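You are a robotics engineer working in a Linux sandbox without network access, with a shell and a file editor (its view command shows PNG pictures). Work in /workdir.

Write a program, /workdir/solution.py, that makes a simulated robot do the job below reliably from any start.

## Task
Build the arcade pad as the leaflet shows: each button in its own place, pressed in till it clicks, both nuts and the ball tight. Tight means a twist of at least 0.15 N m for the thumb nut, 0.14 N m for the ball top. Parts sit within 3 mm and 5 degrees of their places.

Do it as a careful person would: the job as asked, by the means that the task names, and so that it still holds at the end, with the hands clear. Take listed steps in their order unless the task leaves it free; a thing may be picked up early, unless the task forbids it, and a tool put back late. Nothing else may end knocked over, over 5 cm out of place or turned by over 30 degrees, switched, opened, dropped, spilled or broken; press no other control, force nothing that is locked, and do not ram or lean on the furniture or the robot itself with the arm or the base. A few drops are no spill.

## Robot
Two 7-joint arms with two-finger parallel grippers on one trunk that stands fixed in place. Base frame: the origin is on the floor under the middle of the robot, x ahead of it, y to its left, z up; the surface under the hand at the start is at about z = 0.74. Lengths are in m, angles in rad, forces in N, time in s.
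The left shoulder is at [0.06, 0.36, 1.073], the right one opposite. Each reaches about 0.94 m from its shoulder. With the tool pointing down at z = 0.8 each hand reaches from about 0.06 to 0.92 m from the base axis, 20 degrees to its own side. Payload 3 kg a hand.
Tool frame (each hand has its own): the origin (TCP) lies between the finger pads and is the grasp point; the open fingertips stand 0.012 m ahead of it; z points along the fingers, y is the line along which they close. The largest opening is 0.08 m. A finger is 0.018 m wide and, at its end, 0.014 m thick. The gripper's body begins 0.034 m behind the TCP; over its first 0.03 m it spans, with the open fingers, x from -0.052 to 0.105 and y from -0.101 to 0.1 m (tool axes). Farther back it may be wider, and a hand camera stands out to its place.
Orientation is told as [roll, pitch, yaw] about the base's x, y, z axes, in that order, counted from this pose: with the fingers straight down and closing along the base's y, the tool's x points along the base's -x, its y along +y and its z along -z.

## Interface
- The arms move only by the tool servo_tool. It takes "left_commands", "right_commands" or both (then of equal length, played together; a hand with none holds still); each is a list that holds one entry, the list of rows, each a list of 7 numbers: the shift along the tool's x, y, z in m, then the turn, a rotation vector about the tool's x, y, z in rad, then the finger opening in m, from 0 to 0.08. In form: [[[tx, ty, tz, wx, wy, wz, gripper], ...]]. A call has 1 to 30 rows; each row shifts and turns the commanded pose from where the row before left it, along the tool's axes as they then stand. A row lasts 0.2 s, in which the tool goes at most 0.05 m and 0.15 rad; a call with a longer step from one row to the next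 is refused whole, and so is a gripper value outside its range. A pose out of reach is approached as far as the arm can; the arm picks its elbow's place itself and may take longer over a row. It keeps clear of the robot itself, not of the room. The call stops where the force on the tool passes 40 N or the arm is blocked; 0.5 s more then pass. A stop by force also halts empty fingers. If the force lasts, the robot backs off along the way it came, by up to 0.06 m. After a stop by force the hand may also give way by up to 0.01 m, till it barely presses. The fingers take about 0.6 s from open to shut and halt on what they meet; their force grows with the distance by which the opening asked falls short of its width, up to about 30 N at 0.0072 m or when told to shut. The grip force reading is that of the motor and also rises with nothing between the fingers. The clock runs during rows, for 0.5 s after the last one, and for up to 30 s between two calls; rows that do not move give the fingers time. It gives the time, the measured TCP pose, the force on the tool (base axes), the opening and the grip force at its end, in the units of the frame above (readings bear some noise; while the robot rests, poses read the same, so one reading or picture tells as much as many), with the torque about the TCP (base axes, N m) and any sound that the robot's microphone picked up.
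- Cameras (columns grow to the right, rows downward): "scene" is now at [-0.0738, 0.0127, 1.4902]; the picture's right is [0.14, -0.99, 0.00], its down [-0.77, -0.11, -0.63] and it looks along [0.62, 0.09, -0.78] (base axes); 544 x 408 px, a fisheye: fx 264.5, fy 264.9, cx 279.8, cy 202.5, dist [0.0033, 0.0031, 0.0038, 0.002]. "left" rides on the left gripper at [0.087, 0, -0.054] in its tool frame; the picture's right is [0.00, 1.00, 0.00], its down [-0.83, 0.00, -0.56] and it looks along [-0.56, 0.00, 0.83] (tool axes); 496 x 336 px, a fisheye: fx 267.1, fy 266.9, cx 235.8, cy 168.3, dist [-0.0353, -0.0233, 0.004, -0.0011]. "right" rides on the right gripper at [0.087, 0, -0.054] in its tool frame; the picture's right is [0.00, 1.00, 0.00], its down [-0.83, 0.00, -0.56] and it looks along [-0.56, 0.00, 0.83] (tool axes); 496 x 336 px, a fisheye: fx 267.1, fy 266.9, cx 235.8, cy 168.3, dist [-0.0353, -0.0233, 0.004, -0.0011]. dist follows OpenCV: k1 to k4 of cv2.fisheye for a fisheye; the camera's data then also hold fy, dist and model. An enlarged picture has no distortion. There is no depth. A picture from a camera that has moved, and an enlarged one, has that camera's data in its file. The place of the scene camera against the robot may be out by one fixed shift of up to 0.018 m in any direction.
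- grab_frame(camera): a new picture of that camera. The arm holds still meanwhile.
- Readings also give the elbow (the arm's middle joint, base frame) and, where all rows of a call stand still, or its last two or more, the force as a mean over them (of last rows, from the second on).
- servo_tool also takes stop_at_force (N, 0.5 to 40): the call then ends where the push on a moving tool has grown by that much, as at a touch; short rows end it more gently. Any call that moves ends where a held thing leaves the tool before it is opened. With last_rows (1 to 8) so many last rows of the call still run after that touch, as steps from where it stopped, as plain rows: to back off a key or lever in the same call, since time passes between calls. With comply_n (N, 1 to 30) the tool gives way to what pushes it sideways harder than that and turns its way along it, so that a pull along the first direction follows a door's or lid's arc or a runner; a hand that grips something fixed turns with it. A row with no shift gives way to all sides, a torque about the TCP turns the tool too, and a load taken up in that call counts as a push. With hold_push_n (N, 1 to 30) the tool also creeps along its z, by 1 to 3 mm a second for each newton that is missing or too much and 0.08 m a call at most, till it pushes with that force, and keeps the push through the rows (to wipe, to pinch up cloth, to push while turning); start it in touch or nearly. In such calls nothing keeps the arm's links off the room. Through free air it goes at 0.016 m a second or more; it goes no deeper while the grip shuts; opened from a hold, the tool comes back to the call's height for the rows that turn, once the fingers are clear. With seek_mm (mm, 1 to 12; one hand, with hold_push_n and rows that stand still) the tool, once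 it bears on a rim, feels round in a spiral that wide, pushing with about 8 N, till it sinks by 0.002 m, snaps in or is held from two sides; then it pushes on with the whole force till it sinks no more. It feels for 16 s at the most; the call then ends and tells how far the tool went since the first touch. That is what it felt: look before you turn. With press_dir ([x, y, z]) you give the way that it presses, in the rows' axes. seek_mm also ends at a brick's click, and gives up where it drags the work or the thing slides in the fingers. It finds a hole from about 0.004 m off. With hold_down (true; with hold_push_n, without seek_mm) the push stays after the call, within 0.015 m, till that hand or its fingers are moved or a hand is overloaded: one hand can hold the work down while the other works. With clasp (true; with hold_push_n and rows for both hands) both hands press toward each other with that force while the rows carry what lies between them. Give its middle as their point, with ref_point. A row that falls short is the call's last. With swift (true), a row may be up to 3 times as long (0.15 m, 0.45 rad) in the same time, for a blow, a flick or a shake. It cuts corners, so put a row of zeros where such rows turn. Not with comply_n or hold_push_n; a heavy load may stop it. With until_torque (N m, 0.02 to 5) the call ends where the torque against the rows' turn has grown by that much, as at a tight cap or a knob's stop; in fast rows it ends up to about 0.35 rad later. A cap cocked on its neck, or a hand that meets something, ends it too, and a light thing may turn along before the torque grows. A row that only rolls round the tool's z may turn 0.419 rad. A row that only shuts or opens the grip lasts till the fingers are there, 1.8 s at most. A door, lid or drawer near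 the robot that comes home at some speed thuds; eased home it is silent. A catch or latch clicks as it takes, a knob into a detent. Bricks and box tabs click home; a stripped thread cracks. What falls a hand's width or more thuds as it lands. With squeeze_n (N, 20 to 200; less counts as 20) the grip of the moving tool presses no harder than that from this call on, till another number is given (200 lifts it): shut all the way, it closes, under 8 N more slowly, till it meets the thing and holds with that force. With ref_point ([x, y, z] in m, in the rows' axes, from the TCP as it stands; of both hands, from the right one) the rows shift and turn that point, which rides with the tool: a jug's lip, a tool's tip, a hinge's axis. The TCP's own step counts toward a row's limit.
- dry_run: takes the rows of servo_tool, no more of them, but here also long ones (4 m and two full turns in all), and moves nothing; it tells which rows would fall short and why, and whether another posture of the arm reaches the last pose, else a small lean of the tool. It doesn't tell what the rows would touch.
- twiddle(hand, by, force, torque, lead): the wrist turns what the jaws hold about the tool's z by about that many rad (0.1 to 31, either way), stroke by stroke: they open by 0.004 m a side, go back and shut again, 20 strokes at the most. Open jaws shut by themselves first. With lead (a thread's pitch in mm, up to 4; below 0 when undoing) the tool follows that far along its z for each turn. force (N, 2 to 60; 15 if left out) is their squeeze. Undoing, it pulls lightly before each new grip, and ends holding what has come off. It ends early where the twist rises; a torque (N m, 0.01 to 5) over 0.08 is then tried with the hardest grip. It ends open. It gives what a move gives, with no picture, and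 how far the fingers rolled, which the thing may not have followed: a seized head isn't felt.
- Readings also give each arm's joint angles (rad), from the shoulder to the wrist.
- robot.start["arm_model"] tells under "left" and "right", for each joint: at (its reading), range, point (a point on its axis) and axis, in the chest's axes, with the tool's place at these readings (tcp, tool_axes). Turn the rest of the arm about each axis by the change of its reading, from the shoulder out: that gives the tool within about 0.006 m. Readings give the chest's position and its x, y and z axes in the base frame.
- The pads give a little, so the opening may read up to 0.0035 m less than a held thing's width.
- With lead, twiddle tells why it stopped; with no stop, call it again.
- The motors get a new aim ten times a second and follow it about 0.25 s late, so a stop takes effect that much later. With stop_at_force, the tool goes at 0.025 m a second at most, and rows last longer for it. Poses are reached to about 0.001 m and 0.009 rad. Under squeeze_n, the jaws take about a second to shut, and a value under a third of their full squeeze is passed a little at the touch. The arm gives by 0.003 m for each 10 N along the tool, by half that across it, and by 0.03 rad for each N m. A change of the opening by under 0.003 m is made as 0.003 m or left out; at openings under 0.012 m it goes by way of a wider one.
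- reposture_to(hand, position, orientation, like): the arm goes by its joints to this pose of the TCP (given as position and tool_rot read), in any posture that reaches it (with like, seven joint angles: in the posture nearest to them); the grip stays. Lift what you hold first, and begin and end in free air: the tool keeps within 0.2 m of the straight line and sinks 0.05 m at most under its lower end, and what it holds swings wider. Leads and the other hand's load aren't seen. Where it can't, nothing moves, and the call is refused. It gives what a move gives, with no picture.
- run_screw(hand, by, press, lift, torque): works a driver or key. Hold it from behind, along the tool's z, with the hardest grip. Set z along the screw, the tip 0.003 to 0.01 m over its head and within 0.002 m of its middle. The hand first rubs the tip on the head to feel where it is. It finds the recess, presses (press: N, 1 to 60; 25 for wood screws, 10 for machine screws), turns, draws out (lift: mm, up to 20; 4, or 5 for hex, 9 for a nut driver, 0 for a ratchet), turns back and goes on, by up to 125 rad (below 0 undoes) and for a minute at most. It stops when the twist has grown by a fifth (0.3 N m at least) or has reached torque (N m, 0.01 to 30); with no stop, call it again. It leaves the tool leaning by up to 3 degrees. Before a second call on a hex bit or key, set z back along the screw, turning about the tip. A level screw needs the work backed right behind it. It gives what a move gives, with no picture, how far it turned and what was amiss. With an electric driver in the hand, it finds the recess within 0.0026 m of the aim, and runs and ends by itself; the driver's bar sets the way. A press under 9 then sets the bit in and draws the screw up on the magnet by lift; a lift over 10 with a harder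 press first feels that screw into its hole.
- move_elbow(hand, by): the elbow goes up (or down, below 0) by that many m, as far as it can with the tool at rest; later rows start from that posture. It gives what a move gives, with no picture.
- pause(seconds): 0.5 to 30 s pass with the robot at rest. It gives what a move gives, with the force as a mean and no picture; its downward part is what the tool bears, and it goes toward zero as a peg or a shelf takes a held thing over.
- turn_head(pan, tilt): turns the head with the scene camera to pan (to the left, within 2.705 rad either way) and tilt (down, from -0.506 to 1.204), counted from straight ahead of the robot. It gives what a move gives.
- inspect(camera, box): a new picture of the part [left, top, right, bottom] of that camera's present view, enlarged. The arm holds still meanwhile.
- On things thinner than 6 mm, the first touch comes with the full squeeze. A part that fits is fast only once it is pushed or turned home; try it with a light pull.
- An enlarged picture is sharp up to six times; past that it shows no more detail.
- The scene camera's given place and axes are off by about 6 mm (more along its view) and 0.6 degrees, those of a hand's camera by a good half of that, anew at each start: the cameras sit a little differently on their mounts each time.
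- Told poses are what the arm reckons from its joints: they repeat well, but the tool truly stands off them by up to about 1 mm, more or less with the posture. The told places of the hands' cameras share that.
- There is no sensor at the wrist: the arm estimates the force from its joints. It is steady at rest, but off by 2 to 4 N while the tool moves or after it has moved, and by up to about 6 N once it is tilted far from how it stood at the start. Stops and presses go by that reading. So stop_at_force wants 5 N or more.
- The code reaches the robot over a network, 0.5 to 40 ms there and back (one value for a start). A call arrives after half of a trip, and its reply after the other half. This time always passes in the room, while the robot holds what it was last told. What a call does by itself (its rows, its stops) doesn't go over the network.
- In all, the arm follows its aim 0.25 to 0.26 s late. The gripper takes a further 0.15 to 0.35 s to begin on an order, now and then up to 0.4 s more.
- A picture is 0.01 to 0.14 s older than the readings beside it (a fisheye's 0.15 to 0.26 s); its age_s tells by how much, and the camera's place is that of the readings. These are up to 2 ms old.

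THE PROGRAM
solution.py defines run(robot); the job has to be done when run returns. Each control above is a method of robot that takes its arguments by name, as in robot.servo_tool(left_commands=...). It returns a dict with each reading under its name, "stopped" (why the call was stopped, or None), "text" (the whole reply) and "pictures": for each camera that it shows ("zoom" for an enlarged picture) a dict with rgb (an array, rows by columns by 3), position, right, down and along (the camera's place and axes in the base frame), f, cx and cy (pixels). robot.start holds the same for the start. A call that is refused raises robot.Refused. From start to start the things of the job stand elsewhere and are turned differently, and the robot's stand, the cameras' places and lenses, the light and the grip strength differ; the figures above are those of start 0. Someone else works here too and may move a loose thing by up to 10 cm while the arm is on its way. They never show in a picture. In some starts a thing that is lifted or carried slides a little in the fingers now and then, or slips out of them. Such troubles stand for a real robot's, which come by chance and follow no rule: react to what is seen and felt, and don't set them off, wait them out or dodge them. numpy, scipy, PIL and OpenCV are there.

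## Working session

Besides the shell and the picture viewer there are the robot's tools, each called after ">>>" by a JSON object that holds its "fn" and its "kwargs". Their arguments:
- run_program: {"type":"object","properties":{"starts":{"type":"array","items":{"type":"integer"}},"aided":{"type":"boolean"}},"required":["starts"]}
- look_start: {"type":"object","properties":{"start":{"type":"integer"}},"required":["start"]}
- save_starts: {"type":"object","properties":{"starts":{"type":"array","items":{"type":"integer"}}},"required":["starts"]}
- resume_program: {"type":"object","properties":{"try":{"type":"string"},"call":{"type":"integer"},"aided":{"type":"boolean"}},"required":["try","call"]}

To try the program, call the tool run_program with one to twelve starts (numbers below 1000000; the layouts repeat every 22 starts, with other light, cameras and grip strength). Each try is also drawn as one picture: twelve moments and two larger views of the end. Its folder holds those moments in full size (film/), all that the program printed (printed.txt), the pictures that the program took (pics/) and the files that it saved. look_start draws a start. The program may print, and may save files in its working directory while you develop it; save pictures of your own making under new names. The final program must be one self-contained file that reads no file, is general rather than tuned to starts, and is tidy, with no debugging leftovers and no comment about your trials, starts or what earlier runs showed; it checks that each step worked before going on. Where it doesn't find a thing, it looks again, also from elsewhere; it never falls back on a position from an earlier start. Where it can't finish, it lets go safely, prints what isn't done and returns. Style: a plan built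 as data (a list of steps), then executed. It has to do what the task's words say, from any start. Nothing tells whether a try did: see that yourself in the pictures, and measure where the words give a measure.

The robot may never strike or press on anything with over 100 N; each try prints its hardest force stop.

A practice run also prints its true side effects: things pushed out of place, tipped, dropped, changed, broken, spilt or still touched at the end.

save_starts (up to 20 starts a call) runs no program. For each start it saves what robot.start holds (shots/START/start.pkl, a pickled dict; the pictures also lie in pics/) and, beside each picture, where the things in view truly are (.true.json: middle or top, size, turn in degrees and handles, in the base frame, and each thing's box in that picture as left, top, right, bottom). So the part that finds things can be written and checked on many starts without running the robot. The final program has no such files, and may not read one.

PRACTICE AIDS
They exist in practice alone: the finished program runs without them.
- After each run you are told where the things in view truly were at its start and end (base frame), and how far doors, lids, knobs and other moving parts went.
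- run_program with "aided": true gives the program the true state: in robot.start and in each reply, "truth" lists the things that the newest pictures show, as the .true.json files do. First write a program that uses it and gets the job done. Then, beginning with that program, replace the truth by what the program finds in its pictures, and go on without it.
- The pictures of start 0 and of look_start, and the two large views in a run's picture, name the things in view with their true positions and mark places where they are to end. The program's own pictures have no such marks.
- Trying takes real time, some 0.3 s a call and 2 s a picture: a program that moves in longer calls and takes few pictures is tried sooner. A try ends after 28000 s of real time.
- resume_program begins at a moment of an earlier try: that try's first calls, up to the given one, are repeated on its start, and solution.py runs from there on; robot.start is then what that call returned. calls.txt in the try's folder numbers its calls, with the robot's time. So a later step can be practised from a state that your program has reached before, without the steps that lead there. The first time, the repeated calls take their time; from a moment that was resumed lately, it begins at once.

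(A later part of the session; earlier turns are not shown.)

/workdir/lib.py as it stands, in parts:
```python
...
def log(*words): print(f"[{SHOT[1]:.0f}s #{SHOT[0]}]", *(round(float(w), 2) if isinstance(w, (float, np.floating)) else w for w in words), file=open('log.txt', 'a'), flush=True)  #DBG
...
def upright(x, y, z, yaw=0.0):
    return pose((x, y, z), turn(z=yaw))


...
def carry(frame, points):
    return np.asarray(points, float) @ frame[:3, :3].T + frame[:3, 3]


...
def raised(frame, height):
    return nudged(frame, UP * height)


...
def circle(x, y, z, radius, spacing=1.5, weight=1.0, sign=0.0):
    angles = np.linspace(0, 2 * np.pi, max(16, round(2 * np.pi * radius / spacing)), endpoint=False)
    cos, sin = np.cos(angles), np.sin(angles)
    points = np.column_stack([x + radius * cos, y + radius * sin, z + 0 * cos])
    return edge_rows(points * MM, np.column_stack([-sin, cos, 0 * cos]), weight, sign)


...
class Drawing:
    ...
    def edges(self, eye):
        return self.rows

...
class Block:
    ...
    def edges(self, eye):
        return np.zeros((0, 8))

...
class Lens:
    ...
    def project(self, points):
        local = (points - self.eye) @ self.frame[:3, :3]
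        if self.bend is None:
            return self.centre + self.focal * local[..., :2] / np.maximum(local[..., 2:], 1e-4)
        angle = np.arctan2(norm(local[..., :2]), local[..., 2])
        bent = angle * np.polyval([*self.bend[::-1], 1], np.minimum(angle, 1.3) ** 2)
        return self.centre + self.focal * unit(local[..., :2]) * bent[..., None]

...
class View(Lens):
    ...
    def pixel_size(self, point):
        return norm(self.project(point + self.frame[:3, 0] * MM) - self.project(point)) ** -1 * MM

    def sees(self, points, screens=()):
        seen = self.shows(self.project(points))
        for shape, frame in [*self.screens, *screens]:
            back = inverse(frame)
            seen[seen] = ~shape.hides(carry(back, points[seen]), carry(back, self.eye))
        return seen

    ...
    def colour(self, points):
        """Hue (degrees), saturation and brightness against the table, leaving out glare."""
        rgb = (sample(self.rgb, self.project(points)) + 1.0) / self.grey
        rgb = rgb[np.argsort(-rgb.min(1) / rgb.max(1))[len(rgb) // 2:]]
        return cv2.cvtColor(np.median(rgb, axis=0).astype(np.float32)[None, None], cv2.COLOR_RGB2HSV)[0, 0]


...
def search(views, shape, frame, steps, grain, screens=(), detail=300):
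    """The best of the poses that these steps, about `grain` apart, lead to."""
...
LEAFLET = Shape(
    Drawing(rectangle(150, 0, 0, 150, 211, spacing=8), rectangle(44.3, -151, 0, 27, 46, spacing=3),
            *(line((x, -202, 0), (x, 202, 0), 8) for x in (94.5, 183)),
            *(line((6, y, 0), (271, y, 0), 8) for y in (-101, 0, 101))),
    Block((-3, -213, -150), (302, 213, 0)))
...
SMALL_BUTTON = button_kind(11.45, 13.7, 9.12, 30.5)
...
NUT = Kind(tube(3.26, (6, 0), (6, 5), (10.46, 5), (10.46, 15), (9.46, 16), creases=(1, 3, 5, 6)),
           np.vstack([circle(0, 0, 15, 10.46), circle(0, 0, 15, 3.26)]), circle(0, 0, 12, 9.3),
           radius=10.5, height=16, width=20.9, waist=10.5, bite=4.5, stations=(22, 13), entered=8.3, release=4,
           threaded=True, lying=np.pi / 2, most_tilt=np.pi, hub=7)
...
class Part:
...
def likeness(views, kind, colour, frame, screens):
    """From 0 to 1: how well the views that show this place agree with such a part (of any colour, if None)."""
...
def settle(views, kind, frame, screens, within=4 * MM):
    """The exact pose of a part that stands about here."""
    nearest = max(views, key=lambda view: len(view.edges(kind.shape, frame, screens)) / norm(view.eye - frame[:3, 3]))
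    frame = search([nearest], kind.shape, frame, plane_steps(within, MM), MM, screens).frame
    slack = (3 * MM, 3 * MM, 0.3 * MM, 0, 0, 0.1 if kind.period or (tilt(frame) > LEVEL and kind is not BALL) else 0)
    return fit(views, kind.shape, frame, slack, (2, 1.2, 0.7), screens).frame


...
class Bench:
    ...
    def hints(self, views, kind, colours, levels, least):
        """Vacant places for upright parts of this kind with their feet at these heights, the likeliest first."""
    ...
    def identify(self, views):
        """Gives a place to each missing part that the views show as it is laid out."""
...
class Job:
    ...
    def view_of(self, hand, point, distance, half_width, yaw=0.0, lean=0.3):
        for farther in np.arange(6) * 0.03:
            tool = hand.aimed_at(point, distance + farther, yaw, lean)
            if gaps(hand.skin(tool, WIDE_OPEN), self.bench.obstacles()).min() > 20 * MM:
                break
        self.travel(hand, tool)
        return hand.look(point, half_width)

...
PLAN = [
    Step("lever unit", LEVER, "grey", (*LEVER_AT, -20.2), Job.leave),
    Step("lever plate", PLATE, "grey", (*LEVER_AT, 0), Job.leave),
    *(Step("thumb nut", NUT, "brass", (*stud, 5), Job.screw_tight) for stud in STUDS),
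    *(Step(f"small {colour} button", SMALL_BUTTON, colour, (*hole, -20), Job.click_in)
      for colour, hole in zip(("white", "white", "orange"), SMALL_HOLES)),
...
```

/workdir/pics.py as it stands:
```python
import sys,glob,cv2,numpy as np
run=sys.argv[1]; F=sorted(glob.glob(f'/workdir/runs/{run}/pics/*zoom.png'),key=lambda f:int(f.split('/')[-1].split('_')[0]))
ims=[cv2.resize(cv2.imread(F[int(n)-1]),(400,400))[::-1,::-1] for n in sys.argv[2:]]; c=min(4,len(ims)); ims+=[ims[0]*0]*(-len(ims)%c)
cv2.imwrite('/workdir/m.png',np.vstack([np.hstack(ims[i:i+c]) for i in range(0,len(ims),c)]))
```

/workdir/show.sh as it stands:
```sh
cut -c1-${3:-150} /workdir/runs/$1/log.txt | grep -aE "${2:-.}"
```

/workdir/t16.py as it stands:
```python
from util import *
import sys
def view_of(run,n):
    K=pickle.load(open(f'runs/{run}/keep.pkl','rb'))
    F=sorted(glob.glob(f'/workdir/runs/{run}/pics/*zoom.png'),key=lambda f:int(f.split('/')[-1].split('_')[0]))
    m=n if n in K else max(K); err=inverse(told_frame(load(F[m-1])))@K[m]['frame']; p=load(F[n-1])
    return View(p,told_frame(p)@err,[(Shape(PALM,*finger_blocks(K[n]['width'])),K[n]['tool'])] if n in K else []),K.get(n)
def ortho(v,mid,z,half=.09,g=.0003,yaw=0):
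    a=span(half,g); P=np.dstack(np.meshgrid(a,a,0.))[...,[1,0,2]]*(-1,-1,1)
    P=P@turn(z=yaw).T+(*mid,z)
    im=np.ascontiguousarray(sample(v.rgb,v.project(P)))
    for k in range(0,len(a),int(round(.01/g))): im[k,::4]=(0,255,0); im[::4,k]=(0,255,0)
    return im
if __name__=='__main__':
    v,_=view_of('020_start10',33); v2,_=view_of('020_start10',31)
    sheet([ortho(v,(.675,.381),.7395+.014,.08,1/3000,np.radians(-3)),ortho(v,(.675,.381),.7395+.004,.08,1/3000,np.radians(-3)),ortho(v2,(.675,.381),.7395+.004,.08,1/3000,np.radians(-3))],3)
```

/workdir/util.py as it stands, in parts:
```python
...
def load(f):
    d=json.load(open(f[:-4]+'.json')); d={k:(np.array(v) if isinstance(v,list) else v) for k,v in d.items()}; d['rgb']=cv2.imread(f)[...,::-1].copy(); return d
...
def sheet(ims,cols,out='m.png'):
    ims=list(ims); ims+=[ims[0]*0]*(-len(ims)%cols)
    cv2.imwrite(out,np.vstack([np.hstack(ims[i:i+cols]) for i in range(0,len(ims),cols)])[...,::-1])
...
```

>>> {"fn": "run_program", "kwargs": {"starts": [32,25,30,31,22,24,26,23]}}

```text
start 32: the program ran to its end; ended at 1744 s after 659 calls; force stops 0; side effects: none; picture: runs/028_start32/film.png
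truly, at the start (base frame, m): lever unit middle [0.525, 0.417, 0.774], turned -60.0 degrees; lever plate middle [0.675, 0.381, 0.756], turned -93.0 degrees; shaft sleeve middle [0.823, 0.348, 0.759], turned 169.0 degrees; dust washer middle [0.692, 0.492, 0.761], turned -104.0 degrees; thumb nut middle [0.604, 0.635, 0.748], turned 97.0 degrees; thumb nut middle [0.553, 0.601, 0.748], turned 155.0 degrees; ball top middle [0.489, 0.673, 0.756], turned -55.0 degrees; large red pushbutton middle [0.529, -0.146, 0.755], turned 175.0 degrees; large red pushbutton middle [0.514, 0.28, 0.755], turned 82.0 degrees; large yellow pushbutton middle [0.745, -0.194, 0.755], turned 4.0 degrees; large yellow pushbutton middle [0.81, 0.14, 0.755], turned -98.0 degrees; large green pushbutton middle [0.737, -0.091, 0.755], turned -53.0 degrees; large green pushbutton middle [0.633, -0.095, 0.755], turned 75.0 degrees; large blue pushbutton middle [0.566, -0.297, 0.755], turned 36.0 degrees; large blue pushbutton middle [0.518, 0.08, 0.755], turned 24.0 degrees; small white pushbutton middle [0.804, -0.278, 0.755], turned -21.0 degrees
truly, at the end (base frame, m): lever unit middle [0.662, 0.266, 0.806], turned -88.0 degrees; lever plate middle [0.663, 0.266, 0.794], turned -89.0 degrees; shaft sleeve middle [0.663, 0.265, 0.811], turned 164.0 degrees; dust washer middle [0.663, 0.265, 0.798], turned -125.0 degrees; thumb nut middle [0.709, 0.266, 0.805], turned 49.0 degrees; thumb nut middle [0.615, 0.265, 0.805], turned 119.0 degrees; ball top middle [0.662, 0.266, 0.848], turned -98.0 degrees; large red pushbutton middle [0.63, 0.165, 0.787], turned 169.0 degrees; large red pushbutton middle [0.672, 0.166, 0.787], turned 76.0 degrees; large yellow pushbutton middle [0.642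, 0.125, 0.787], turned 80.0 degrees; large yellow pushbutton middle [0.684, 0.126, 0.787], turned -137.0 degrees; large green pushbutton middle [0.685, 0.086, 0.787], turned -143.0 degrees; large green pushbutton middle [0.643, 0.085, 0.787], turned 103.0 degrees; large blue pushbutton middle [0.637, 0.045, 0.787], turned 110.0 degrees; large blue pushbutton middle [0.679, 0.046, 0.787], turned 74.0 degrees; small white pushbutton middle [0.732, 0.127, 0.787], turned 13.0 degrees
The arcade pad is built.

start 25: the program ran to its end; ended at 1685 s after 638 calls; force stops 1, the hardest at 40 N; side effects: none; picture: runs/028_start25/film.png
truly, at the start (base frame, m): lever unit middle [0.551, 0.148, 0.774], turned 179.0 degrees; lever plate middle [0.679, 0.336, 0.756], turned -81.0 degrees; shaft sleeve middle [0.839, 0.278, 0.759], turned -14.0 degrees; dust washer middle [0.814, 0.479, 0.761], turned -69.0 degrees; thumb nut middle [0.567, 0.423, 0.748], turned -113.0 degrees; thumb nut middle [0.601, 0.535, 0.748], turned -142.0 degrees; ball top middle [0.642, 0.425, 0.756], turned 91.0 degrees; large red pushbutton middle [0.785, -0.346, 0.755], turned -40.0 degrees; large red pushbutton middle [0.706, -0.213, 0.755], turned 80.0 degrees; large yellow pushbutton middle [0.935, -0.258, 0.755], turned -180.0 degrees; large yellow pushbutton middle [0.806, -0.189, 0.755], turned -26.0 degrees; large green pushbutton middle [0.648, -0.194, 0.755], turned -119.0 degrees; large green pushbutton middle [0.547, -0.206, 0.755], turned 102.0 degrees; large blue pushbutton middle [0.621, -0.283, 0.755], turned 83.0 degrees; large blue pushbutton middle [0.554, 0.064, 0.755], turned 55.0 degrees; small white pushbutton middle [0.519, -0.044,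 0.755], turned 98.0 degrees
truly, at the end (base frame, m): lever unit middle [0.709, 0.215, 0.806], turned -177.0 degrees; lever plate middle [0.709, 0.215, 0.794], turned -88.0 degrees; shaft sleeve middle [0.709, 0.215, 0.811], turned -36.0 degrees; dust washer middle [0.709, 0.215, 0.798], turned -91.0 degrees; thumb nut middle [0.662, 0.214, 0.805], turned -136.0 degrees; thumb nut middle [0.756, 0.216, 0.805], turned 179.0 degrees; ball top middle [0.709, 0.215, 0.848], turned 73.0 degrees; large red pushbutton middle [0.719, 0.115, 0.787], turned -8.0 degrees; large red pushbutton middle [0.677, 0.114, 0.787], turned 100.0 degrees; large yellow pushbutton middle [0.732, 0.076, 0.787], turned 80.0 degrees; large yellow pushbutton middle [0.69, 0.074, 0.787], turned 42.0 degrees; large green pushbutton middle [0.691, 0.034, 0.787], turned -57.0 degrees; large green pushbutton middle [0.733, 0.036, 0.787], turned 111.0 degrees; large blue pushbutton middle [0.687, -0.006, 0.787], turned 149.0 degrees; large blue pushbutton middle [0.729, -0.005, 0.787], turned 87.0 degrees; small white pushbutton middle [0.78, 0.077, 0.787], turned 118.0 degrees
The arcade pad is built.

start 30: the program ran to its end; ended at 1689 s after 635 calls; force stops 0; side effects: none; picture: runs/028_start30/film.png
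truly, at the start (base frame, m): lever unit middle [0.918, 0.476, 0.774], turned 79.0 degrees; lever plate middle [0.622, 0.348, 0.756], turned -101.0 degrees; shaft sleeve middle [0.72, 0.384, 0.759], turned 22.0 degrees; dust washer middle [0.626, 0.455, 0.761], turned -94.0 degrees; thumb nut middle [0.589, 0.526, 0.748], turned 27.0 degrees; thumb nut middle [0.502, 0.588, 0.748], turned -1.0 degrees; ball top middle [0.741, 0.337, 0.756], turned -166.0 degrees; large red pushbutton middle [0.555, -0.166, 0.755], turned 75.0 degrees; large red pushbutton middle [0.9, -0.141, 0.755], turned -93.0 degrees; large yellow pushbutton middle [0.494, -0.197, 0.755], turned 90.0 degrees; large yellow pushbutton middle [0.743, -0.302, 0.755], turned -35.0 degrees; large green pushbutton middle [0.495, 0.023, 0.755], turned -102.0 degrees; large green pushbutton middle [0.757, -0.185, 0.755], turned -179.0 degrees; large blue pushbutton middle [0.826, -0.226, 0.755], turned -168.0 degrees; large blue pushbutton middle [0.677, -0.096, 0.755], turned 67.0 degrees; small white pushbutton middle [0.734, -0.094, 0.755], turned -23.0 degrees
truly, at the end (base frame, m): lever unit middle [0.663, 0.215, 0.806], turned 92.0 degrees; lever plate middle [0.664, 0.215, 0.794], turned -90.0 degrees; shaft sleeve middle [0.664, 0.215, 0.811], turned 65.0 degrees; dust washer middle [0.664, 0.214, 0.798], turned -127.0 degrees; thumb nut middle [0.616, 0.215, 0.805], turned -57.0 degrees; thumb nut middle [0.71, 0.215, 0.805], turned -49.0 degrees; ball top middle [0.663, 0.215, 0.848], turned -100.0 degrees; large red pushbutton middle [0.63, 0.115, 0.787], turned 93.0 degrees; large red pushbutton middle [0.672, 0.115, 0.787], turned -144.0 degrees; large yellow pushbutton middle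 [0.684, 0.075, 0.787], turned 99.0 degrees; large yellow pushbutton middle [0.642, 0.075, 0.787], turned 48.0 degrees; large green pushbutton middle [0.685, 0.035, 0.787], turned -123.0 degrees; large green pushbutton middle [0.643, 0.035, 0.787], turned -113.0 degrees; large blue pushbutton middle [0.679, -0.005, 0.787], turned -134.0 degrees; large blue pushbutton middle [0.637, -0.005, 0.787], turned 59.0 degrees; small white pushbutton middle [0.733, 0.035, 0.787], turned 38.0 degrees
The arcade pad is built.

start 31: the program ran to its end; ended at 2175 s after 848 calls; force stops 0; side effects: none; picture: runs/028_start31/film.png
truly, at the start (base frame, m): lever unit middle [0.51, 0.309, 0.774], turned -22.0 degrees; lever plate middle [0.669, 0.358, 0.756], turned -101.0 degrees; shaft sleeve middle [0.484, 0.377, 0.759], turned 130.0 degrees; dust washer middle [0.691, 0.463, 0.761], turned -100.0 degrees; thumb nut middle [0.472, 0.516, 0.748], turned -109.0 degrees; thumb nut middle [0.69, 0.561, 0.748], turned 68.0 degrees; ball top middle [0.829, 0.396, 0.756], turned -33.0 degrees; large red pushbutton middle [0.668, -0.188, 0.755], turned -27.0 degrees; large red pushbutton middle [0.499, 0.111, 0.755], turned 129.0 degrees; large yellow pushbutton middle [0.804, -0.057, 0.755], turned -137.0 degrees; large yellow pushbutton middle [0.788, -0.19, 0.755], turned 134.0 degrees; large green pushbutton middle [0.514, 0.041, 0.755], turned -36.0 degrees; large green pushbutton middle [0.685, -0.36, 0.755], turned -93.0 degrees; large blue pushbutton middle [0.493, -0.116, 0.755], turned 121.0 degrees; large blue pushbutton middle [0.57, -0.212, 0.755], turned 123.0 degrees; small white pushbutton middle [0.553, -0.147, 0.755], turned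 110.0 degrees
truly, at the end (base frame, m): lever unit middle [0.662, 0.214, 0.806], turned 3.0 degrees; lever plate middle [0.662, 0.215, 0.794], turned -89.0 degrees; shaft sleeve middle [0.662, 0.214, 0.811], turned 119.0 degrees; dust washer middle [0.661, 0.215, 0.798], turned -123.0 degrees; thumb nut middle [0.615, 0.213, 0.805], turned -118.0 degrees; thumb nut middle [0.709, 0.215, 0.805], turned 19.0 degrees; ball top middle [0.662, 0.214, 0.848], turned -54.0 degrees; large red pushbutton middle [0.629, 0.114, 0.787], turned -2.0 degrees; large red pushbutton middle [0.671, 0.114, 0.787], turned 114.0 degrees; large yellow pushbutton middle [0.684, 0.074, 0.787], turned 173.0 degrees; large yellow pushbutton middle [0.642, 0.074, 0.787], turned -157.0 degrees; large green pushbutton middle [0.684, 0.034, 0.787], turned -73.0 degrees; large green pushbutton middle [0.642, 0.034, 0.787], turned -12.0 degrees; large blue pushbutton middle [0.637, -0.006, 0.787], turned 171.0 degrees; large blue pushbutton middle [0.679, -0.006, 0.787], turned 150.0 degrees; small white pushbutton middle [0.732, 0.075, 0.787], turned 132.0 degrees
The arcade pad is built.

start 22: the program did not end by itself; ended at 113 s after 59 calls; force stops 0; side effects: none; picture: runs/028_start22/film.png
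truly, at the start (base frame, m): lever unit middle [0.513, 0.238, 0.774], turned 23.0 degrees; lever plate middle [0.755, 0.295, 0.756], turned -103.0 degrees; shaft sleeve middle [0.868, 0.389, 0.759], turned 29.0 degrees; dust washer middle [0.725, 0.401, 0.761], turned -90.0 degrees; thumb nut middle [0.699, 0.471, 0.748], turned -132.0 degrees; thumb nut middle [0.597, 0.36, 0.748], turned -83.0 degrees; ball top middle [0.628, 0.546, 0.756], turned 116.0 degrees; large red pushbutton middle [0.871, -0.224, 0.755], turned 130.0 degrees; large red pushbutton middle [0.658, -0.353, 0.755], turned -135.0 degrees; large yellow pushbutton middle [0.521, -0.068, 0.755], turned -70.0 degrees; large yellow pushbutton middle [0.583, -0.28, 0.755], turned 149.0 degrees; large green pushbutton middle [0.487, -0.386, 0.755], turned 113.0 degrees; large green pushbutton middle [0.671, -0.191, 0.755], turned -60.0 degrees; large blue pushbutton middle [0.826, 0.037, 0.755], turned 29.0 degrees; large blue pushbutton middle [0.492, 0.079, 0.755], turned 17.0 degrees; small white pushbutton middle [0.605, -0.148, 0.755], turned 54.0 degrees
truly, at the end (base frame, m): lever unit middle [0.513, 0.238, 0.774], turned 23.0 degrees; lever plate middle [0.755, 0.295, 0.756], turned -103.0 degrees; shaft sleeve middle [0.868, 0.389, 0.759], turned 29.0 degrees; dust washer middle [0.725, 0.401, 0.761], turned -90.0 degrees; thumb nut middle [0.699, 0.471, 0.748], turned -132.0 degrees; thumb nut middle [0.597, 0.36, 0.748], turned -83.0 degrees; ball top middle [0.628, 0.546, 0.756], turned 116.0 degrees; large red pushbutton middle [0.871, -0.224, 0.755], turned 130.0 degrees; large red pushbutton middle [0.658, -0.353, 0.755], turned -135.0 degrees; large yellow pushbutton middle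 [0.521, -0.068, 0.755], turned -70.0 degrees; large yellow pushbutton middle [0.583, -0.28, 0.755], turned 149.0 degrees; large green pushbutton middle [0.487, -0.386, 0.755], turned 113.0 degrees; large green pushbutton middle [0.671, -0.191, 0.755], turned -60.0 degrees; large blue pushbutton middle [0.826, 0.037, 0.755], turned 29.0 degrees; large blue pushbutton middle [0.492, 0.079, 0.755], turned 17.0 degrees; small white pushbutton middle [0.605, -0.148, 0.755], turned 54.0 degrees

start 24: the program ran to its end; ended at 1488 s after 572 calls; force stops 0; side effects: none; picture: runs/028_start24/film.png
truly, at the start (base frame, m): lever unit middle [0.555, 0.155, 0.774], turned 18.0 degrees; lever plate middle [0.774, 0.254, 0.756], turned -112.0 degrees; shaft sleeve middle [0.549, 0.298, 0.759], turned 1.0 degrees; dust washer middle [0.725, 0.361, 0.761], turned -91.0 degrees; thumb nut middle [0.84, 0.457, 0.748], turned 46.0 degrees; thumb nut middle [0.577, 0.499, 0.748], turned -47.0 degrees; ball top middle [0.628, 0.439, 0.756], turned 40.0 degrees; large red pushbutton middle [0.527, 0.033, 0.755], turned -67.0 degrees; large red pushbutton middle [0.81, -0.337, 0.755], turned -172.0 degrees; large yellow pushbutton middle [0.664, -0.266, 0.755], turned 104.0 degrees; large yellow pushbutton middle [0.75, -0.221, 0.755], turned -76.0 degrees; large green pushbutton middle [0.639, -0.415, 0.755], turned -33.0 degrees; large green pushbutton middle [0.928, -0.173, 0.755], turned -154.0 degrees; large blue pushbutton middle [0.85, -0.151, 0.755], turned 15.0 degrees; large blue pushbutton middle [0.562, -0.067, 0.755], turned 93.0 degrees; small white pushbutton middle [0.55, -0.158, 0.755], turned 174.0 degrees
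truly, at the end (base frame, m): lever unit middle [0.714, 0.115, 0.806], turned 2.0 degrees; lever plate middle [0.715, 0.116, 0.794], turned -89.0 degrees; shaft sleeve middle [0.714, 0.116, 0.811], turned -9.0 degrees; dust washer middle [0.714, 0.115, 0.798], turned -111.0 degrees; thumb nut middle [0.667, 0.115, 0.805], turned 15.0 degrees; thumb nut middle [0.761, 0.116, 0.805], turned -83.0 degrees; ball top middle [0.714, 0.115, 0.848], turned 48.0 degrees; large red pushbutton middle [0.681, 0.015, 0.787], turned -61.0 degrees; large red pushbutton middle [0.723, 0.015, 0.787], turned -145.0 degrees; large yellow pushbutton middle [0.693, -0.025, 0.787], turned -177.0 degrees; large yellow pushbutton middle [0.735, -0.024, 0.787], turned -179.0 degrees; large green pushbutton middle [0.693, -0.065, 0.787], turned 57.0 degrees; large green pushbutton middle [0.735, -0.064, 0.787], turned 71.0 degrees; large blue pushbutton middle [0.729, -0.105, 0.787], turned 50.0 degrees; large blue pushbutton middle [0.687, -0.105, 0.787], turned 160.0 degrees; small white pushbutton middle [0.783, -0.024, 0.787], turned 176.0 degrees
The arcade pad is built.

start 26: the program ran to its end; ended at 1960 s after 685 calls; force stops 0; side effects: none; picture: runs/028_start26/film.png
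truly, at the start (base frame, m): lever unit middle [0.543, 0.254, 0.774], turned -6.0 degrees; lever plate middle [0.774, 0.405, 0.756], turned -100.0 degrees; shaft sleeve middle [0.779, 0.502, 0.759], turned 106.0 degrees; dust washer middle [0.692, 0.563, 0.761], turned -87.0 degrees; thumb nut middle [0.556, 0.102, 0.748], turned -93.0 degrees; thumb nut middle [0.872, 0.481, 0.748], turned -102.0 degrees; ball top middle [0.866, 0.274, 0.756], turned 4.0 degrees; large red pushbutton middle [0.676, -0.043, 0.755], turned -12.0 degrees; large red pushbutton middle [0.583, 0.002, 0.755], turned 110.0 degrees; large yellow pushbutton middle [0.492, 0.103, 0.755], turned -48.0 degrees; large yellow pushbutton middle [0.715, -0.134, 0.755], turned 174.0 degrees; large green pushbutton middle [0.631, -0.146, 0.755], turned -164.0 degrees; large green pushbutton middle [0.829, -0.174, 0.755], turned -51.0 degrees; large blue pushbutton middle [0.605, -0.224, 0.755], turned -10.0 degrees; large blue pushbutton middle [0.869, 0.097, 0.755], turned 126.0 degrees; small white pushbutton middle [0.604, -0.071, 0.755], turned -11.0 degrees
truly, at the end (base frame, m): lever unit middle [0.715, 0.265, 0.806], turned 2.0 degrees; lever plate middle [0.716, 0.265, 0.794], turned -90.0 degrees; shaft sleeve middle [0.715, 0.265, 0.811], turned 89.0 degrees; dust washer middle [0.715, 0.265, 0.798], turned -114.0 degrees; thumb nut middle [0.762, 0.265, 0.805], turned -120.0 degrees; thumb nut middle [0.668, 0.265, 0.805], turned -130.0 degrees; ball top middle [0.715, 0.265, 0.848], turned -173.0 degrees; large red pushbutton middle [0.723, 0.165, 0.787], turned 64.0 degrees; large red pushbutton middle [0.681, 0.165, 0.787], turned 113.0 degrees; large yellow pushbutton middle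 [0.694, 0.125, 0.787], turned -112.0 degrees; large yellow pushbutton middle [0.736, 0.125, 0.787], turned -160.0 degrees; large green pushbutton middle [0.694, 0.085, 0.787], turned 140.0 degrees; large green pushbutton middle [0.736, 0.085, 0.787], turned -10.0 degrees; large blue pushbutton middle [0.688, 0.045, 0.787], turned 55.0 degrees; large blue pushbutton middle [0.73, 0.045, 0.787], turned 180.0 degrees; small white pushbutton middle [0.784, 0.126, 0.787], turned 40.0 degrees
The arcade pad is built.

start 23: the program ran to its end; ended at 1728 s after 604 calls; force stops 0; side effects: none; picture: runs/028_start23/film.png
truly, at the start (base frame, m): lever unit middle [0.52, 0.28, 0.774], turned 33.0 degrees; lever plate middle [0.732, 0.275, 0.756], turned -77.0 degrees; shaft sleeve middle [0.531, 0.43, 0.759], turned 10.0 degrees; dust washer middle [0.721, 0.373, 0.761], turned -89.0 degrees; thumb nut middle [0.488, 0.109, 0.748], turned -141.0 degrees; thumb nut middle [0.805, 0.161, 0.748], turned 77.0 degrees; ball top middle [0.549, 0.375, 0.756], turned -8.0 degrees; large red pushbutton middle [0.632, -0.211, 0.755], turned 129.0 degrees; large red pushbutton middle [0.511, -0.322, 0.755], turned 52.0 degrees; large yellow pushbutton middle [0.871, -0.175, 0.755], turned -136.0 degrees; large yellow pushbutton middle [0.677, -0.282, 0.755], turned -140.0 degrees; large green pushbutton middle [0.765, -0.424, 0.755], turned 127.0 degrees; large green pushbutton middle [0.934, -0.259, 0.755], turned 88.0 degrees; large blue pushbutton middle [0.809, 0.005, 0.755], turned -12.0 degrees; large blue pushbutton middle [0.532, -0.244, 0.755], turned -22.0 degrees; small white pushbutton middle [0.681, -0.369, 0.755], turned -139.0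 degrees
truly, at the end (base frame, m): lever unit middle [0.662, 0.114, 0.806], turned 2.0 degrees; lever plate middle [0.663, 0.113, 0.794], turned -89.0 degrees; shaft sleeve middle [0.662, 0.113, 0.811], turned 17.0 degrees; dust washer middle [0.662, 0.113, 0.798], turned -113.0 degrees; thumb nut middle [0.709, 0.114, 0.805], turned -140.0 degrees; thumb nut middle [0.615, 0.113, 0.805], turned 58.0 degrees; ball top middle [0.662, 0.114, 0.848], turned -25.0 degrees; large red pushbutton middle [0.671, 0.014, 0.787], turned 86.0 degrees; large red pushbutton middle [0.629, 0.013, 0.787], turned 80.0 degrees; large yellow pushbutton middle [0.684, -0.026, 0.787], turned 180.0 degrees; large yellow pushbutton middle [0.642, -0.027, 0.787], turned -54.0 degrees; large green pushbutton middle [0.642, -0.067, 0.787], turned -141.0 degrees; large green pushbutton middle [0.684, -0.066, 0.787], turned 23.0 degrees; large blue pushbutton middle [0.679, -0.106, 0.787], turned 179.0 degrees; large blue pushbutton middle [0.637, -0.107, 0.787], turned 46.0 degrees; small white pushbutton middle [0.732, -0.026, 0.787], turned -112.0 degrees
The arcade pad is built.
```

```bash
cd /workdir; free -m; cat /sys/fs/cgroup/memory.max /sys/fs/cgroup/memory.peak /sys/fs/cgroup/memory.events 2>/dev/null; ls runs/028_start22 | head; cat runs/028_start22/printed.txt | tail -5; tail -3 runs/028_start22/calls.txt; sh show.sh 028_start22 . 120 | tail -5; for s in 32 25 30 31 24 26 23; do echo "== $s"; sh show.sh 028_start$s 'TROUBLE|missing|gone|slid |short|examined|blocked|force on the tool pas|40 N' 150; done
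```

```text
               total        used        free      shared  buff/cache   available
Mem:            3984         338        3609          13         264        3646
Swap:              0           0           0
calls.txt
film
film.png
log.txt
pics
printed.txt
solution.py
57 111.9 s servo_tool
58 113.2 s servo_tool
59 113.2 s inspect
[7s #1] case? [665.21  69.48 792.  ] -0.0 0.86
[34s #6] calibrated right [665.35  69.19 791.21] [-0.82 -0.8   0.67]
[36s #6]    elbow [ 0.23 -0.15  1.25] [ 0.23 -0.15  1.25] 0.07
[60s #10]    elbow [-0.   -0.44  1.38] [ 0.01 -0.41  1.39] -0.07
[88s #15] calibrated left [664.93  69.36 790.65] [-0.92 -0.4  -5.99]
== 32
[181s #27]    short left [-0.4  -1.8   2.7  -0.07 -1.   -2.  ] [-0.19, 0.66, 0.138, 1.932, -0.154, 0.567, -0.017] []
[186s #27]    slid [674.83 379.97 753.03] [ 0.67 11.18  0.  ]
[202s #30]    examined lever plate [675.5  391.15 739.08] [675.2  389.65 751.85] 0.17 176.52 0.95
[508s #48] TROUBLE the thumb nut is not in its place
[970s #84]    short right [ 0.4 -1.1 -3.1  7.   0.   0. ] [0.394, -0.489, -0.75, 2.475, -0.382, 1.068, -0.105] []
== 25
[189s #27]    slid [677.32 336.17 752.71] [-1.82 11.05  0.  ]
[205s #30]    examined lever plate [675.5  347.22 739.18] [675.99 345.22 752.21] 0.26 9.61 0.94
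[747s #70]    !! left snap stopped in row 14 (left hand): the force on the tool passed its limit at 40 N (the readings are from after the stop); the c
[1196s #132]    short left [-2.5 -1.8 -0.1  2.   2.   3. ] [-0.293, -0.342, -0.115, 2.482, -0.044, 0.998, -0.38] []
[1250s #141]    short right [-2.9  1.4  0.7  2.  -2.  -2. ] [-0.206, -0.344, -0.197, 2.48, -0.08, 1.002, -0.349] []
[1451s #173]    short left [0.5 0.2 3.6 0.  0.  0. ] [0.04, 0.62, 0.201, 1.754, -0.162, 0.787, 0.098] []
== 30
[847s #73]    short left [-2.9  -0.4  -0.8  -2.   -7.    1.01] [0.056, -0.374, -0.442, 2.473, -0.188, 1.023, -0.26] []
[1143s #120]    short right [-0.1 -2.1 -2.5  3.  -0.   2. ] [-0.112, -0.368, -0.279, 2.487, -0.12, 1.011, -0.309] []
== 31
[117s #20] missing ['thumb nut']
[172s #24]    short right [-2.3   1.4   1.9  -2.   -1.01 -9.  ] [-0.237, -0.34, -0.168, 2.484, -0.065, 0.998, -0.37] []
[494s #60]    examined thumb nut [694.28 343.84 739.62] [686.34 345.4  749.84] 80.87 -11.56 0.45
[523s #63]    examined thumb nut [635.78 451.84 739.62] [646.66 458.98 745.36] 56.38 -100.13 0.32
[551s #66]    examined thumb nut [662.78 370.84 739.62] [630.86 356.32 747.24] 77.1 -15.85 0.0
[613s #73]    examined thumb nut [697.28 340.84 739.62] [704.79 340.82 750.76] 95.84 -11.45 0.0
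[641s #76]    examined thumb nut [679.28 336.34 739.62] [685.93 345.66 749.57] 81.19 -11.62 0.55
[671s #79]    examined thumb nut [671.78 358.84 739.62] [703.85 341.33 748.12] 77.77 168.84 0.0
[705s #83]    gone small white button [475.44 513.9  739.53]
[723s #86]    examined thumb nut [470.78 513.34 739.62] [474.18 515.52 738.93] 4.87 174.1 0.86
[754s #89] TROUBLE the thumb nut is askew in the fingers
[789s #93]    examined thumb nut [515.66 310.66 739.62] [516.31 310.71 738.49] 0.54 161.44 0.85
[834s #98]    examined small white button [441.01 823.87 739.62] [419.2  832.72 769.54] 177.24 88.97 0.0
[862s #98]    short left [-2.75 -1.64  2.16 -2.93  0.61 -4.99] [0.173, 0.93, 0.164, 0.908, -0.087, 1.494, 0.264] []
[890s #105]    examined small white button [907.51 264.37 739.62] [913.85 286.99 773.16] 162.83 172.13 0.0
[925s #108]    examined small white button [661.51 307.87 739.62] [659.88 306.86 749.81] 68.19 82.76 0.2
[959s #111]    examined small white button [877.51 379.87 739.62] [907.74 350.04 764.31] 123.86 -12.94 0.36
[1025s #118]    examined small white button [ 553.51 -145.13  739.62] [ 553.27 -146.53  742.33] 1.92 -151.73 0.84
[1447s #165]    short right [ 4.2  -0.6   2.7  -6.99  2.02  4.99] [-0.218, -0.363, -0.188, 2.505, -0.072, 0.997, -0.351] []
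[1454s #166] TROUBLE the large red button has been moved
[1489s #171]    examined large red button [521.84 187.53 739.62] [520.22 186.38 738.48] 0.68 61.27 0.89
[1821s #225] TROUBLE the large blue button stands proud of its place
[1896s #240]    short right [ 3.3  -0.9   1.7  -0.01 -3.    7.  ] [-0.297, -0.358, -0.11, 2.499, -0.047, 1.0, -0.367] []
== 24
== 26
[462s #45] TROUBLE the thumb nut is not in its place
[1266s #128]    short left [ 3.1  -0.5   1.6  -2.01  4.99 -5.  ] [-0.375, -0.358, -0.038, 2.505, -0.016, 0.99, -0.398] []
== 23
[64s #10]    short left [-2.92 -1.09 -0.8   2.    7.    0.01] [0.428, 0.401, 0.143, 1.827, -0.073, 0.913, 0.606] []
```

```bash
cd /workdir && dmesg 2>/dev/null | tail -3; sh show.sh 028_start32 '#4[4-9]\]|#5[0-2]\]' 130 | grep -v ' case'; sh show.sh 028_start26 '#4[2-7]\]' 130| grep -v ' case'; sh show.sh 028_start31 '#8[7-9]\]|#22[1-9]\]|#23[01]\]' 130| grep -v ' case'; python3 pics.py 028_start32 46 48 50; cp m.png m2.png;  python3 pics.py 028_start31 87 88 225; python3 -c "
import cv2,numpy as np
cv2.imwrite('m.png',np.vstack([cv2.imread('m2.png'),cv2.imread('m.png')]))"
```

```text
[347s #44]    seated thumb nut [-0.27  0.06  3.29  1.65  1.51  0.  ] 0.97 150
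[423s #44]    twiddle [-0.76 -0.51  2.72] 19.23 8 -2.47
[425s #44]    elbow [0.33 0.4  1.25] [0.33 0.38 1.26] 0.06
[430s #46]    seated thumb nut [-0.86 -1.1   0.88  0.61 -3.12 -0.  ] 0.93 95
[500s #46]    twiddle [-3.51 -0.15  1.92] 13.27 9 -3.52
[502s #46]    elbow [0.33 0.4  1.25] [0.32 0.34 1.27] 0.01
[508s #48]    seated thumb nut [-0.12 -0.15  0.26 -0.15 -0.14  0.  ] 0.46 154
[508s #48] TROUBLE the thumb nut is not in its place
[514s #48]    elbow [0.28 0.25 1.28] [0.29 0.28 1.29] -0.05
[518s #50]    seated thumb nut [-0.19  0.12  0.6   0.25  0.32  0.  ] 0.84 180
[518s #52]    seated thumb nut [-0.24  0.17  0.81 -0.2   0.38  0.  ] 0.89 180
[596s #52]    !! left None the twist at the wrist rose to the torque asked for
[596s #52]    twiddle [-1.24  0.45  2.62] 12.58 10 -3.04
[598s #52]    elbow [0.33 0.39 1.26] [0.33 0.37 1.26] 0.05
[393s #43]    seated thumb nut [-0.64 -1.08  0.61  0.85 -1.24 -0.  ] 0.68 126
[454s #43]    twiddle [-3.81 -0.44  0.69] 13.11 7 -3.4
[457s #43]    elbow [0.35 0.39 1.22] [0.35 0.38 1.22] 0.06
[462s #45]    seated thumb nut [ 0.06 -0.4   1.07  0.36  0.39 -0.  ] 0.33 110
[462s #45] TROUBLE the thumb nut is not in its place
[471s #47]    seated thumb nut [-0.05  0.16  0.46  0.21 -0.12  0.  ] 0.82 180
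[738s #87]    pick [-0.86 -0.23  0.19  0.    0.    4.22] 0.64
[747s #87]    grip 19.8 [-0.5  -0.14 -0.25  0.3   2.99 -4.26]
[754s #88]    load [ 0.73 -0.01  0.02] 0.68 136
[754s #88]    slid? [ 1.17  0.01  0.01 -2.14 89.84  0.08] 1.0
[754s #89]    off [-1.55  0.58 22.79  0.25 85.34  6.89]
[754s #89] TROUBLE the thumb nut is askew in the fingers
[1802s #221]    off [ 0.33 -0.87 25.38  2.6  -5.69  1.25]
[1806s #221]    in (0, 0) 12.86 [ 1.1 -1.3  0.4] 
[1810s #223]    seated large blue button [ 0.84 -1.61  4.05  3.58  1.08  0.  ] 0.97 168
[1818s #223]    !! right snap stopped in row 13 (right hand): the force on the tool changed by as much as was asked; the commanded
[1818s #223]    press [0.17 0.02 0.78] [-0.2 -0.7  0.5]
[1821s #225]    seated large blue button [ 0.81 -1.39  2.54  2.4   0.6   0.  ] 0.96 158
[1821s #225] TROUBLE the large blue button stands proud of its place
[1834s #227]    seated large blue button [-0.05 -0.52  0.75  2.18  0.05  0.  ] 0.96 167
[1834s #229]    seated large blue button [-0.12 -0.57  1.06  2.29 -0.11  0.  ] 0.97 167
[1841s #231]    seated large blue button [-0.26 -0.49  0.77  2.38 -0.3   0.  ] 0.98 157
[1841s #231] large blue button right effort 2.06 lean 0.0 from [ 0.57 -0.21] 
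```

View /workdir/m.png

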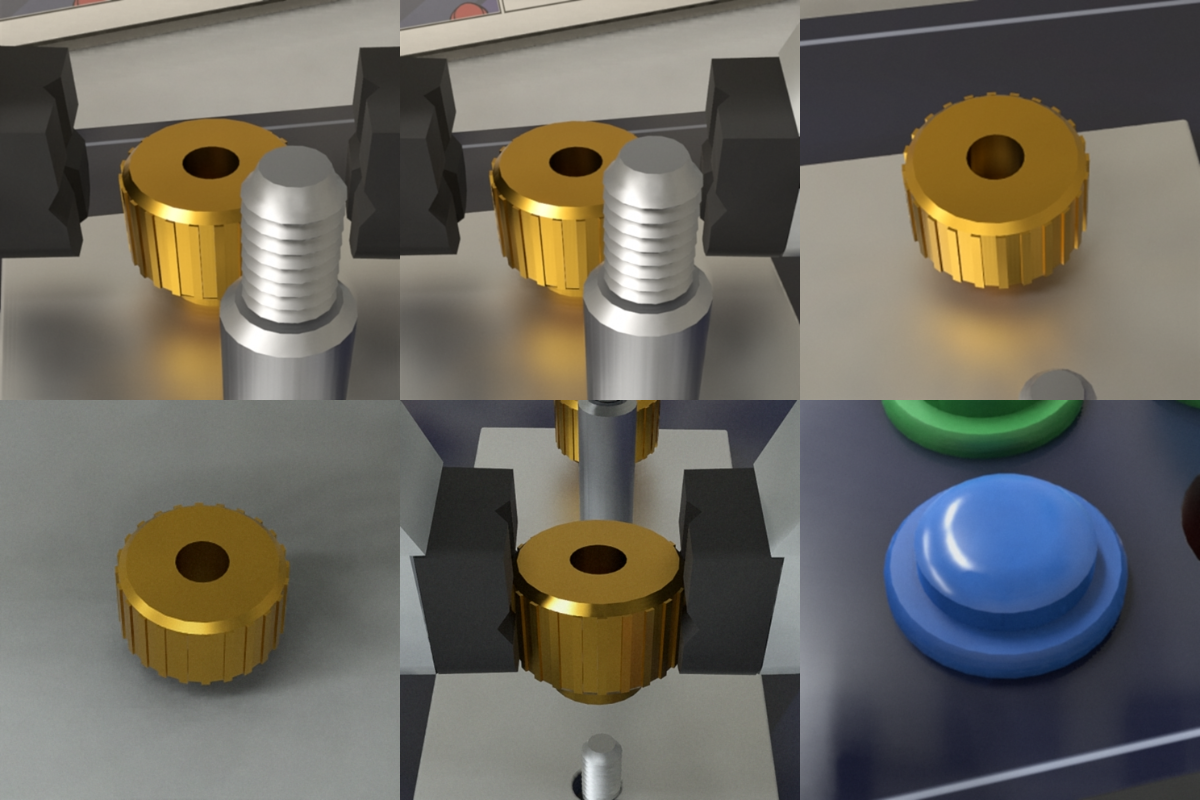

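```bash
cd /workdir && sh show.sh 028_start32 '#4[3-9]\].* case' 130; sh show.sh 028_start26 '#4[2-6]\].* case' 130; sh show.sh 028_start31 '#22[0-6]\].* case' 130; cat > t24.py <<'EOF'
from t16 import *
import lib
def dr(run,n):
    v,K=view_of(run,n); im=np.ascontiguousarray(v.rgb.copy()); name,f,scr=K['items'][-1]
    g=lambda n: getattr(getattr(lib,n),'shape',getattr(lib,n))
    rows=v.edges(g(name),f,[(g(a),b) for a,b in scr])
    for p in v.project(carry(f,rows[:,:3])): cv2.circle(im,(int(p[0]),int(p[1])),1,(0,255,0),-1)
    return im
if __name__=='__main__':
    a=sys.argv[1:]; sheet([dr(r.split(':')[0],int(r.split(':')[1])) for r in a],3)
EOF
python3 t24.py 028_start32:47 028_start32:48 028_start31:224
```

```text
[347s #43]    case [-0.25  0.29 -0.39 -0.56  1.3   0.69] 0.78 209
[430s #45]    case [ 2.12  0.97 -1.68 -1.24 -1.55 -0.38] 0.77 213
[508s #47]    case [-6.7  -2.65  1.78  2.41  0.77  9.56] 0.74 196
[518s #49]    case [ 4.3   1.9  -0.29 -0.84  2.63 -2.94] 0.93 457
[393s #42]    case [ 2.93  1.46 -1.79 -2.26 -1.56 -1.68] 0.74 207
[462s #44]    case [ 2.45  1.09 -2.65 -2.41  0.21  2.09] 0.74 201
[471s #46]    case [-5.19 -2.43  0.22 -2.08  1.26  0.03] 0.91 416
[1802s #221]    case [-0.61  0.88  0.17 -3.    4.43  2.17] 0.65 418
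[1810s #222]    case [ 0.41  0.58 -0.24  2.83 -1.59 -6.1 ] 0.59 530
[1821s #224]    case [ 0.06 -0.19  0.15  3.77 -0.52  0.62] 0.55 546
[1834s #226]    case [ 0.69 -1.    1.53  0.15 -1.91  0.4 ] 0.76 590
```

View /workdir/m.png

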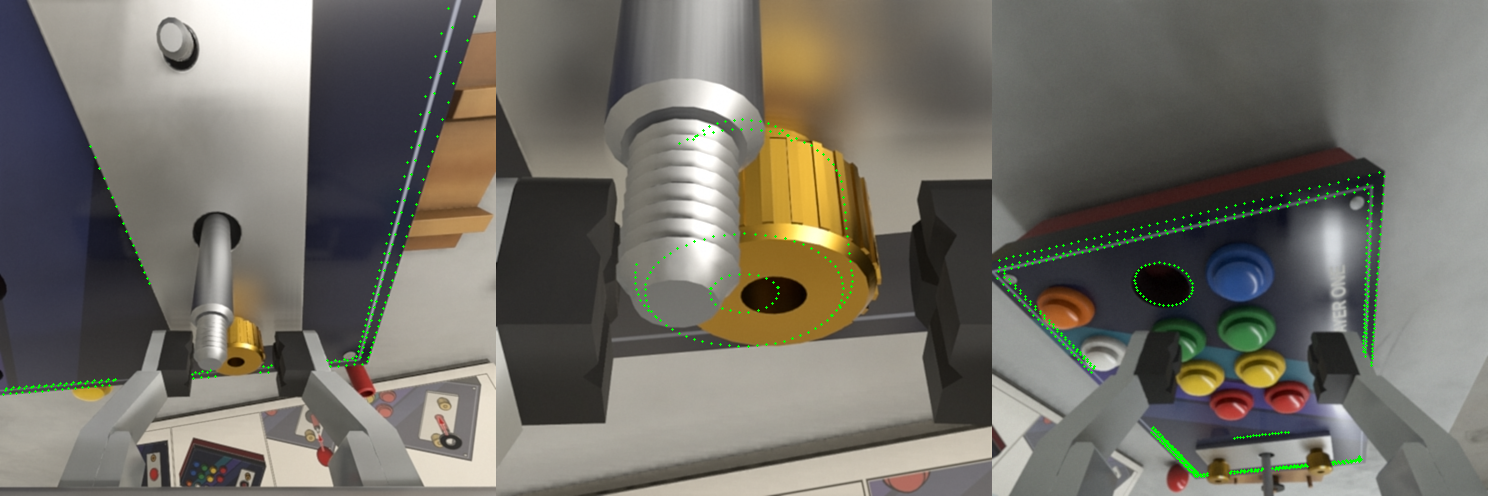

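```bash
cd /workdir && cat > t25.py <<'EOF'
import re,sys,glob,numpy as np
for run in sys.argv[1:]:
  for f in sorted(glob.glob(f'runs/{run}_*/log.txt')):
    cur=None; out=[]
    for l in open(f):
        m=re.match(r'\[\d+s #\d+\] ([a-z ]+) (left|right) effort',l)
        if m: cur=m[1]
        if cur in('thumb nut','ball top'):
            m=re.search(r'case \[(.*?)\] ([\d.]+) (\d+)',l)
            if m: v=np.array(m[1].split(),float); out.append(f'{np.hypot(*v[:2]):.1f}')
            m=re.search(r' in \((.*?)\) ([\d.-]+)',l)
            if m: out.append(f'IN{float(m[2]):.0f}')
            if 'twiddle' in l: out.append('T')
            if 'torque asked' in l: out.append('!')
    print(f[9:16],' '.join(out))
EOF
python3 t25.py 028; grep -h " in (" runs/028_*/log.txt | grep -v "(0, 0)" | cut -c1-60 | wc -l;  grep -h " in (" runs/028_*/log.txt | wc -l
```

```text
start22 
start23 0.1 0.1 IN7 T 0.4 T 0.4 T 0.2 ! T 0.5 0.3 0.2 0.4 IN7 T 0.4 T 1.1 ! T 0.0 0.6 0.1 0.1 IN6 T 0.2 ! T 0.5 0.2
start24 0.2 0.0 IN6 T 0.7 ! T 0.1 0.8 0.2 0.1 IN6 T 0.4 ! T 0.6 0.3 0.4 0.2 IN6 T 0.4 ! T 0.3 0.4
start25 0.5 0.1 IN7 T 1.9 T 0.3 ! T 1.0 0.4 0.2 0.1 IN7 T 0.5 ! T 1.1 0.1 0.3 0.2 IN6 T 0.7 ! T 0.4 0.5
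start26 0.3 0.0 IN7 T 0.2 T 3.3 T 2.7 5.7 0.0 ! T 3.2 2.4 0.4 0.4 IN7 T 0.0 T 0.1 T 0.7 ! T 0.1 0.7 0.3 0.1 IN6 T 0.3 ! T 0.2 0.2
start30 0.1 0.2 IN7 T 0.5 T 0.2 T 0.7 ! T 0.3 0.5 0.2 0.1 IN7 T 0.7 T 0.6 ! T 0.6 0.1 0.2 0.3 IN6 T 0.2 ! T 0.4 0.6
start31 0.3 0.3 IN7 T 0.3 ! T 0.6 0.3 0.2 0.2 0.3 IN7 T 0.8 ! T 1.0 0.2 0.4 0.4 IN7 T 0.3 ! T 0.0 0.4
start32 0.3 0.1 IN6 T 0.4 T 2.3 T 7.2 4.7 0.1 ! T 0.8 0.6 0.5 0.1 IN6 T 0.5 T 0.5 ! T 0.6 0.7 0.1 0.2 IN6 T 0.3 ! T 0.2 0.1
13
139
```

```bash
cd /workdir && cat > t26.py <<'EOF'
from t16 import *
import lib,time,resource,re
lib.log=lambda *a:0
def scene(run):
    S=pickle.load(open(sorted(glob.glob(f'runs/{run}/state_*.pkl'))[0],'rb'))
    L=open(f'runs/{run}/log.txt').read(); a,b=[int(x) for x in re.findall(r'#(\d+)\] calibrated',L)]
    V=[view_of(run,k)[0] for k in (*range(a+1,a+5),*range(b+1,b+5))]
    B=Bench([Part(s.name,s.kind,s.colour) for s in PLAN],S['case']); B.furniture={LEAFLET:S['furniture']['LEAFLET']}
    return B,V
if __name__=='__main__':
    B,V=scene('028_start31')
    for kind,col,xy in ((NUT,'brass',(.472,.516)),(NUT,'brass',(.69,.561)),(SMALL_BUTTON,'white',(.472,.516)),(SMALL_BUTTON,'white',(.553,-.147))):
        f=upright(*xy,B.table); near=[v for v in V if v.sees(raised(f,kind.outline[0,2])[None,:3,3],B.fixtures)[0]]
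        f=settle(near,kind,f,B.fixtures); print(col,xy,f[:3,3].round(4),round(likeness(near,kind,None,f,B.fixtures),2),[v.colour(carry(f,kind.painted[:,:3])).round(2) for v in near])
    for kind,col in ((NUT,['brass']),(SMALL_BUTTON,['white','orange'])): print([h[:2,3].round(2).tolist() for h in B.hints(V,kind,col,[B.table],.25)][:20])
    t=time.time(); B.identify(V); print(time.time()-t,resource.getrusage(0).ru_maxrss/1000)
    for p in B.parts[2:7]: print(p.name,p.frame is not None and p.frame[:2,3].round(3))
    sheet([v.rgb for v in V[4:8]],2)
EOF
python3 t26.py
```

```text
brass (0.472, 0.516) [0.474 0.516 0.74 ] 0.68 [array([45.22,  0.3 ,  0.87], dtype=float32)]
brass (0.69, 0.561) [0.69  0.561 0.739] 0.88 [array([41.68,  0.68,  0.65], dtype=float32), array([41.51,  0.67,  0.94], dtype=float32)]
white (0.472, 0.516) [0.475 0.514 0.74 ] 0.71 [array([51.34,  0.09,  1.37], dtype=float32)]
white (0.553, -0.147) [ 0.554 -0.146  0.739] 0.63 [array([59.1 ,  0.03,  1.07], dtype=float32), array([36.11,  0.02,  1.43], dtype=float32)]
[[0.69, 0.56], [0.47, 0.52], [0.81, -0.05], [0.8, -0.19], [0.81, -0.07], [0.82, -0.06], [0.79, -0.19], [0.64, 0.47], [0.82, -0.05], [0.77, -0.19], [0.8, -0.04], [0.65, 0.49], [0.74, 0.43], [0.74, 0.44], [0.77, 0.47], [0.74, 0.47], [0.78, -0.17], [0.74, 0.43], [0.64, 0.45], [0.76, 0.46]]
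[[0.61, -0.1], [0.72, -0.12], [0.55, -0.14], [0.48, 0.51], [0.69, 0.46], [0.63, -0.12], [0.61, -0.09], [0.61, -0.12], [0.63, -0.11], [0.68, 0.46], [0.49, 0.3], [0.73, 0.42], [0.77, 0.47], [0.73, 0.44], [0.76, 0.43], [0.63, 0.49], [0.64, 0.49], [0.62, 0.49], [0.63, 0.47], [0.49, 0.29]]
19.44408893585205 260.232
thumb nut [0.69  0.561]
thumb nut False
small white button [ 0.719 -0.119]
small white button [0.475 0.514]
small orange button [ 0.616 -0.103]
```

```bash
cd /workdir && cat > t27.py <<'EOF'
from t26 import *
B,V=scene('028_start31'); ims=[]
for xy in ((.472,.516),(.553,-.147)):
  for v in V:
    p=np.array([*xy,.755])
    if v.sees(p[None])[0]:
        c=v.project(p).astype(int); im=np.pad(v.rgb,((40,40),(40,40),(0,0)))[c[1]:c[1]+80,c[0]:c[0]+80]; ims.append(cv2.resize(im,(300,300),interpolation=cv2.INTER_CUBIC)); print(xy,c,v.size,round(v.pixel_size(p)*1000,2))
cv2.imwrite('m.png',np.hstack(ims)[...,::-1])
EOF
python3 t27.py
```

```text
(0.472, 0.516) [282 138] [496 496] 1.08
(0.553, -0.147) [ 49 214] [496 496] 1.15
(0.553, -0.147) [331 216] [496 496] 1.15
```

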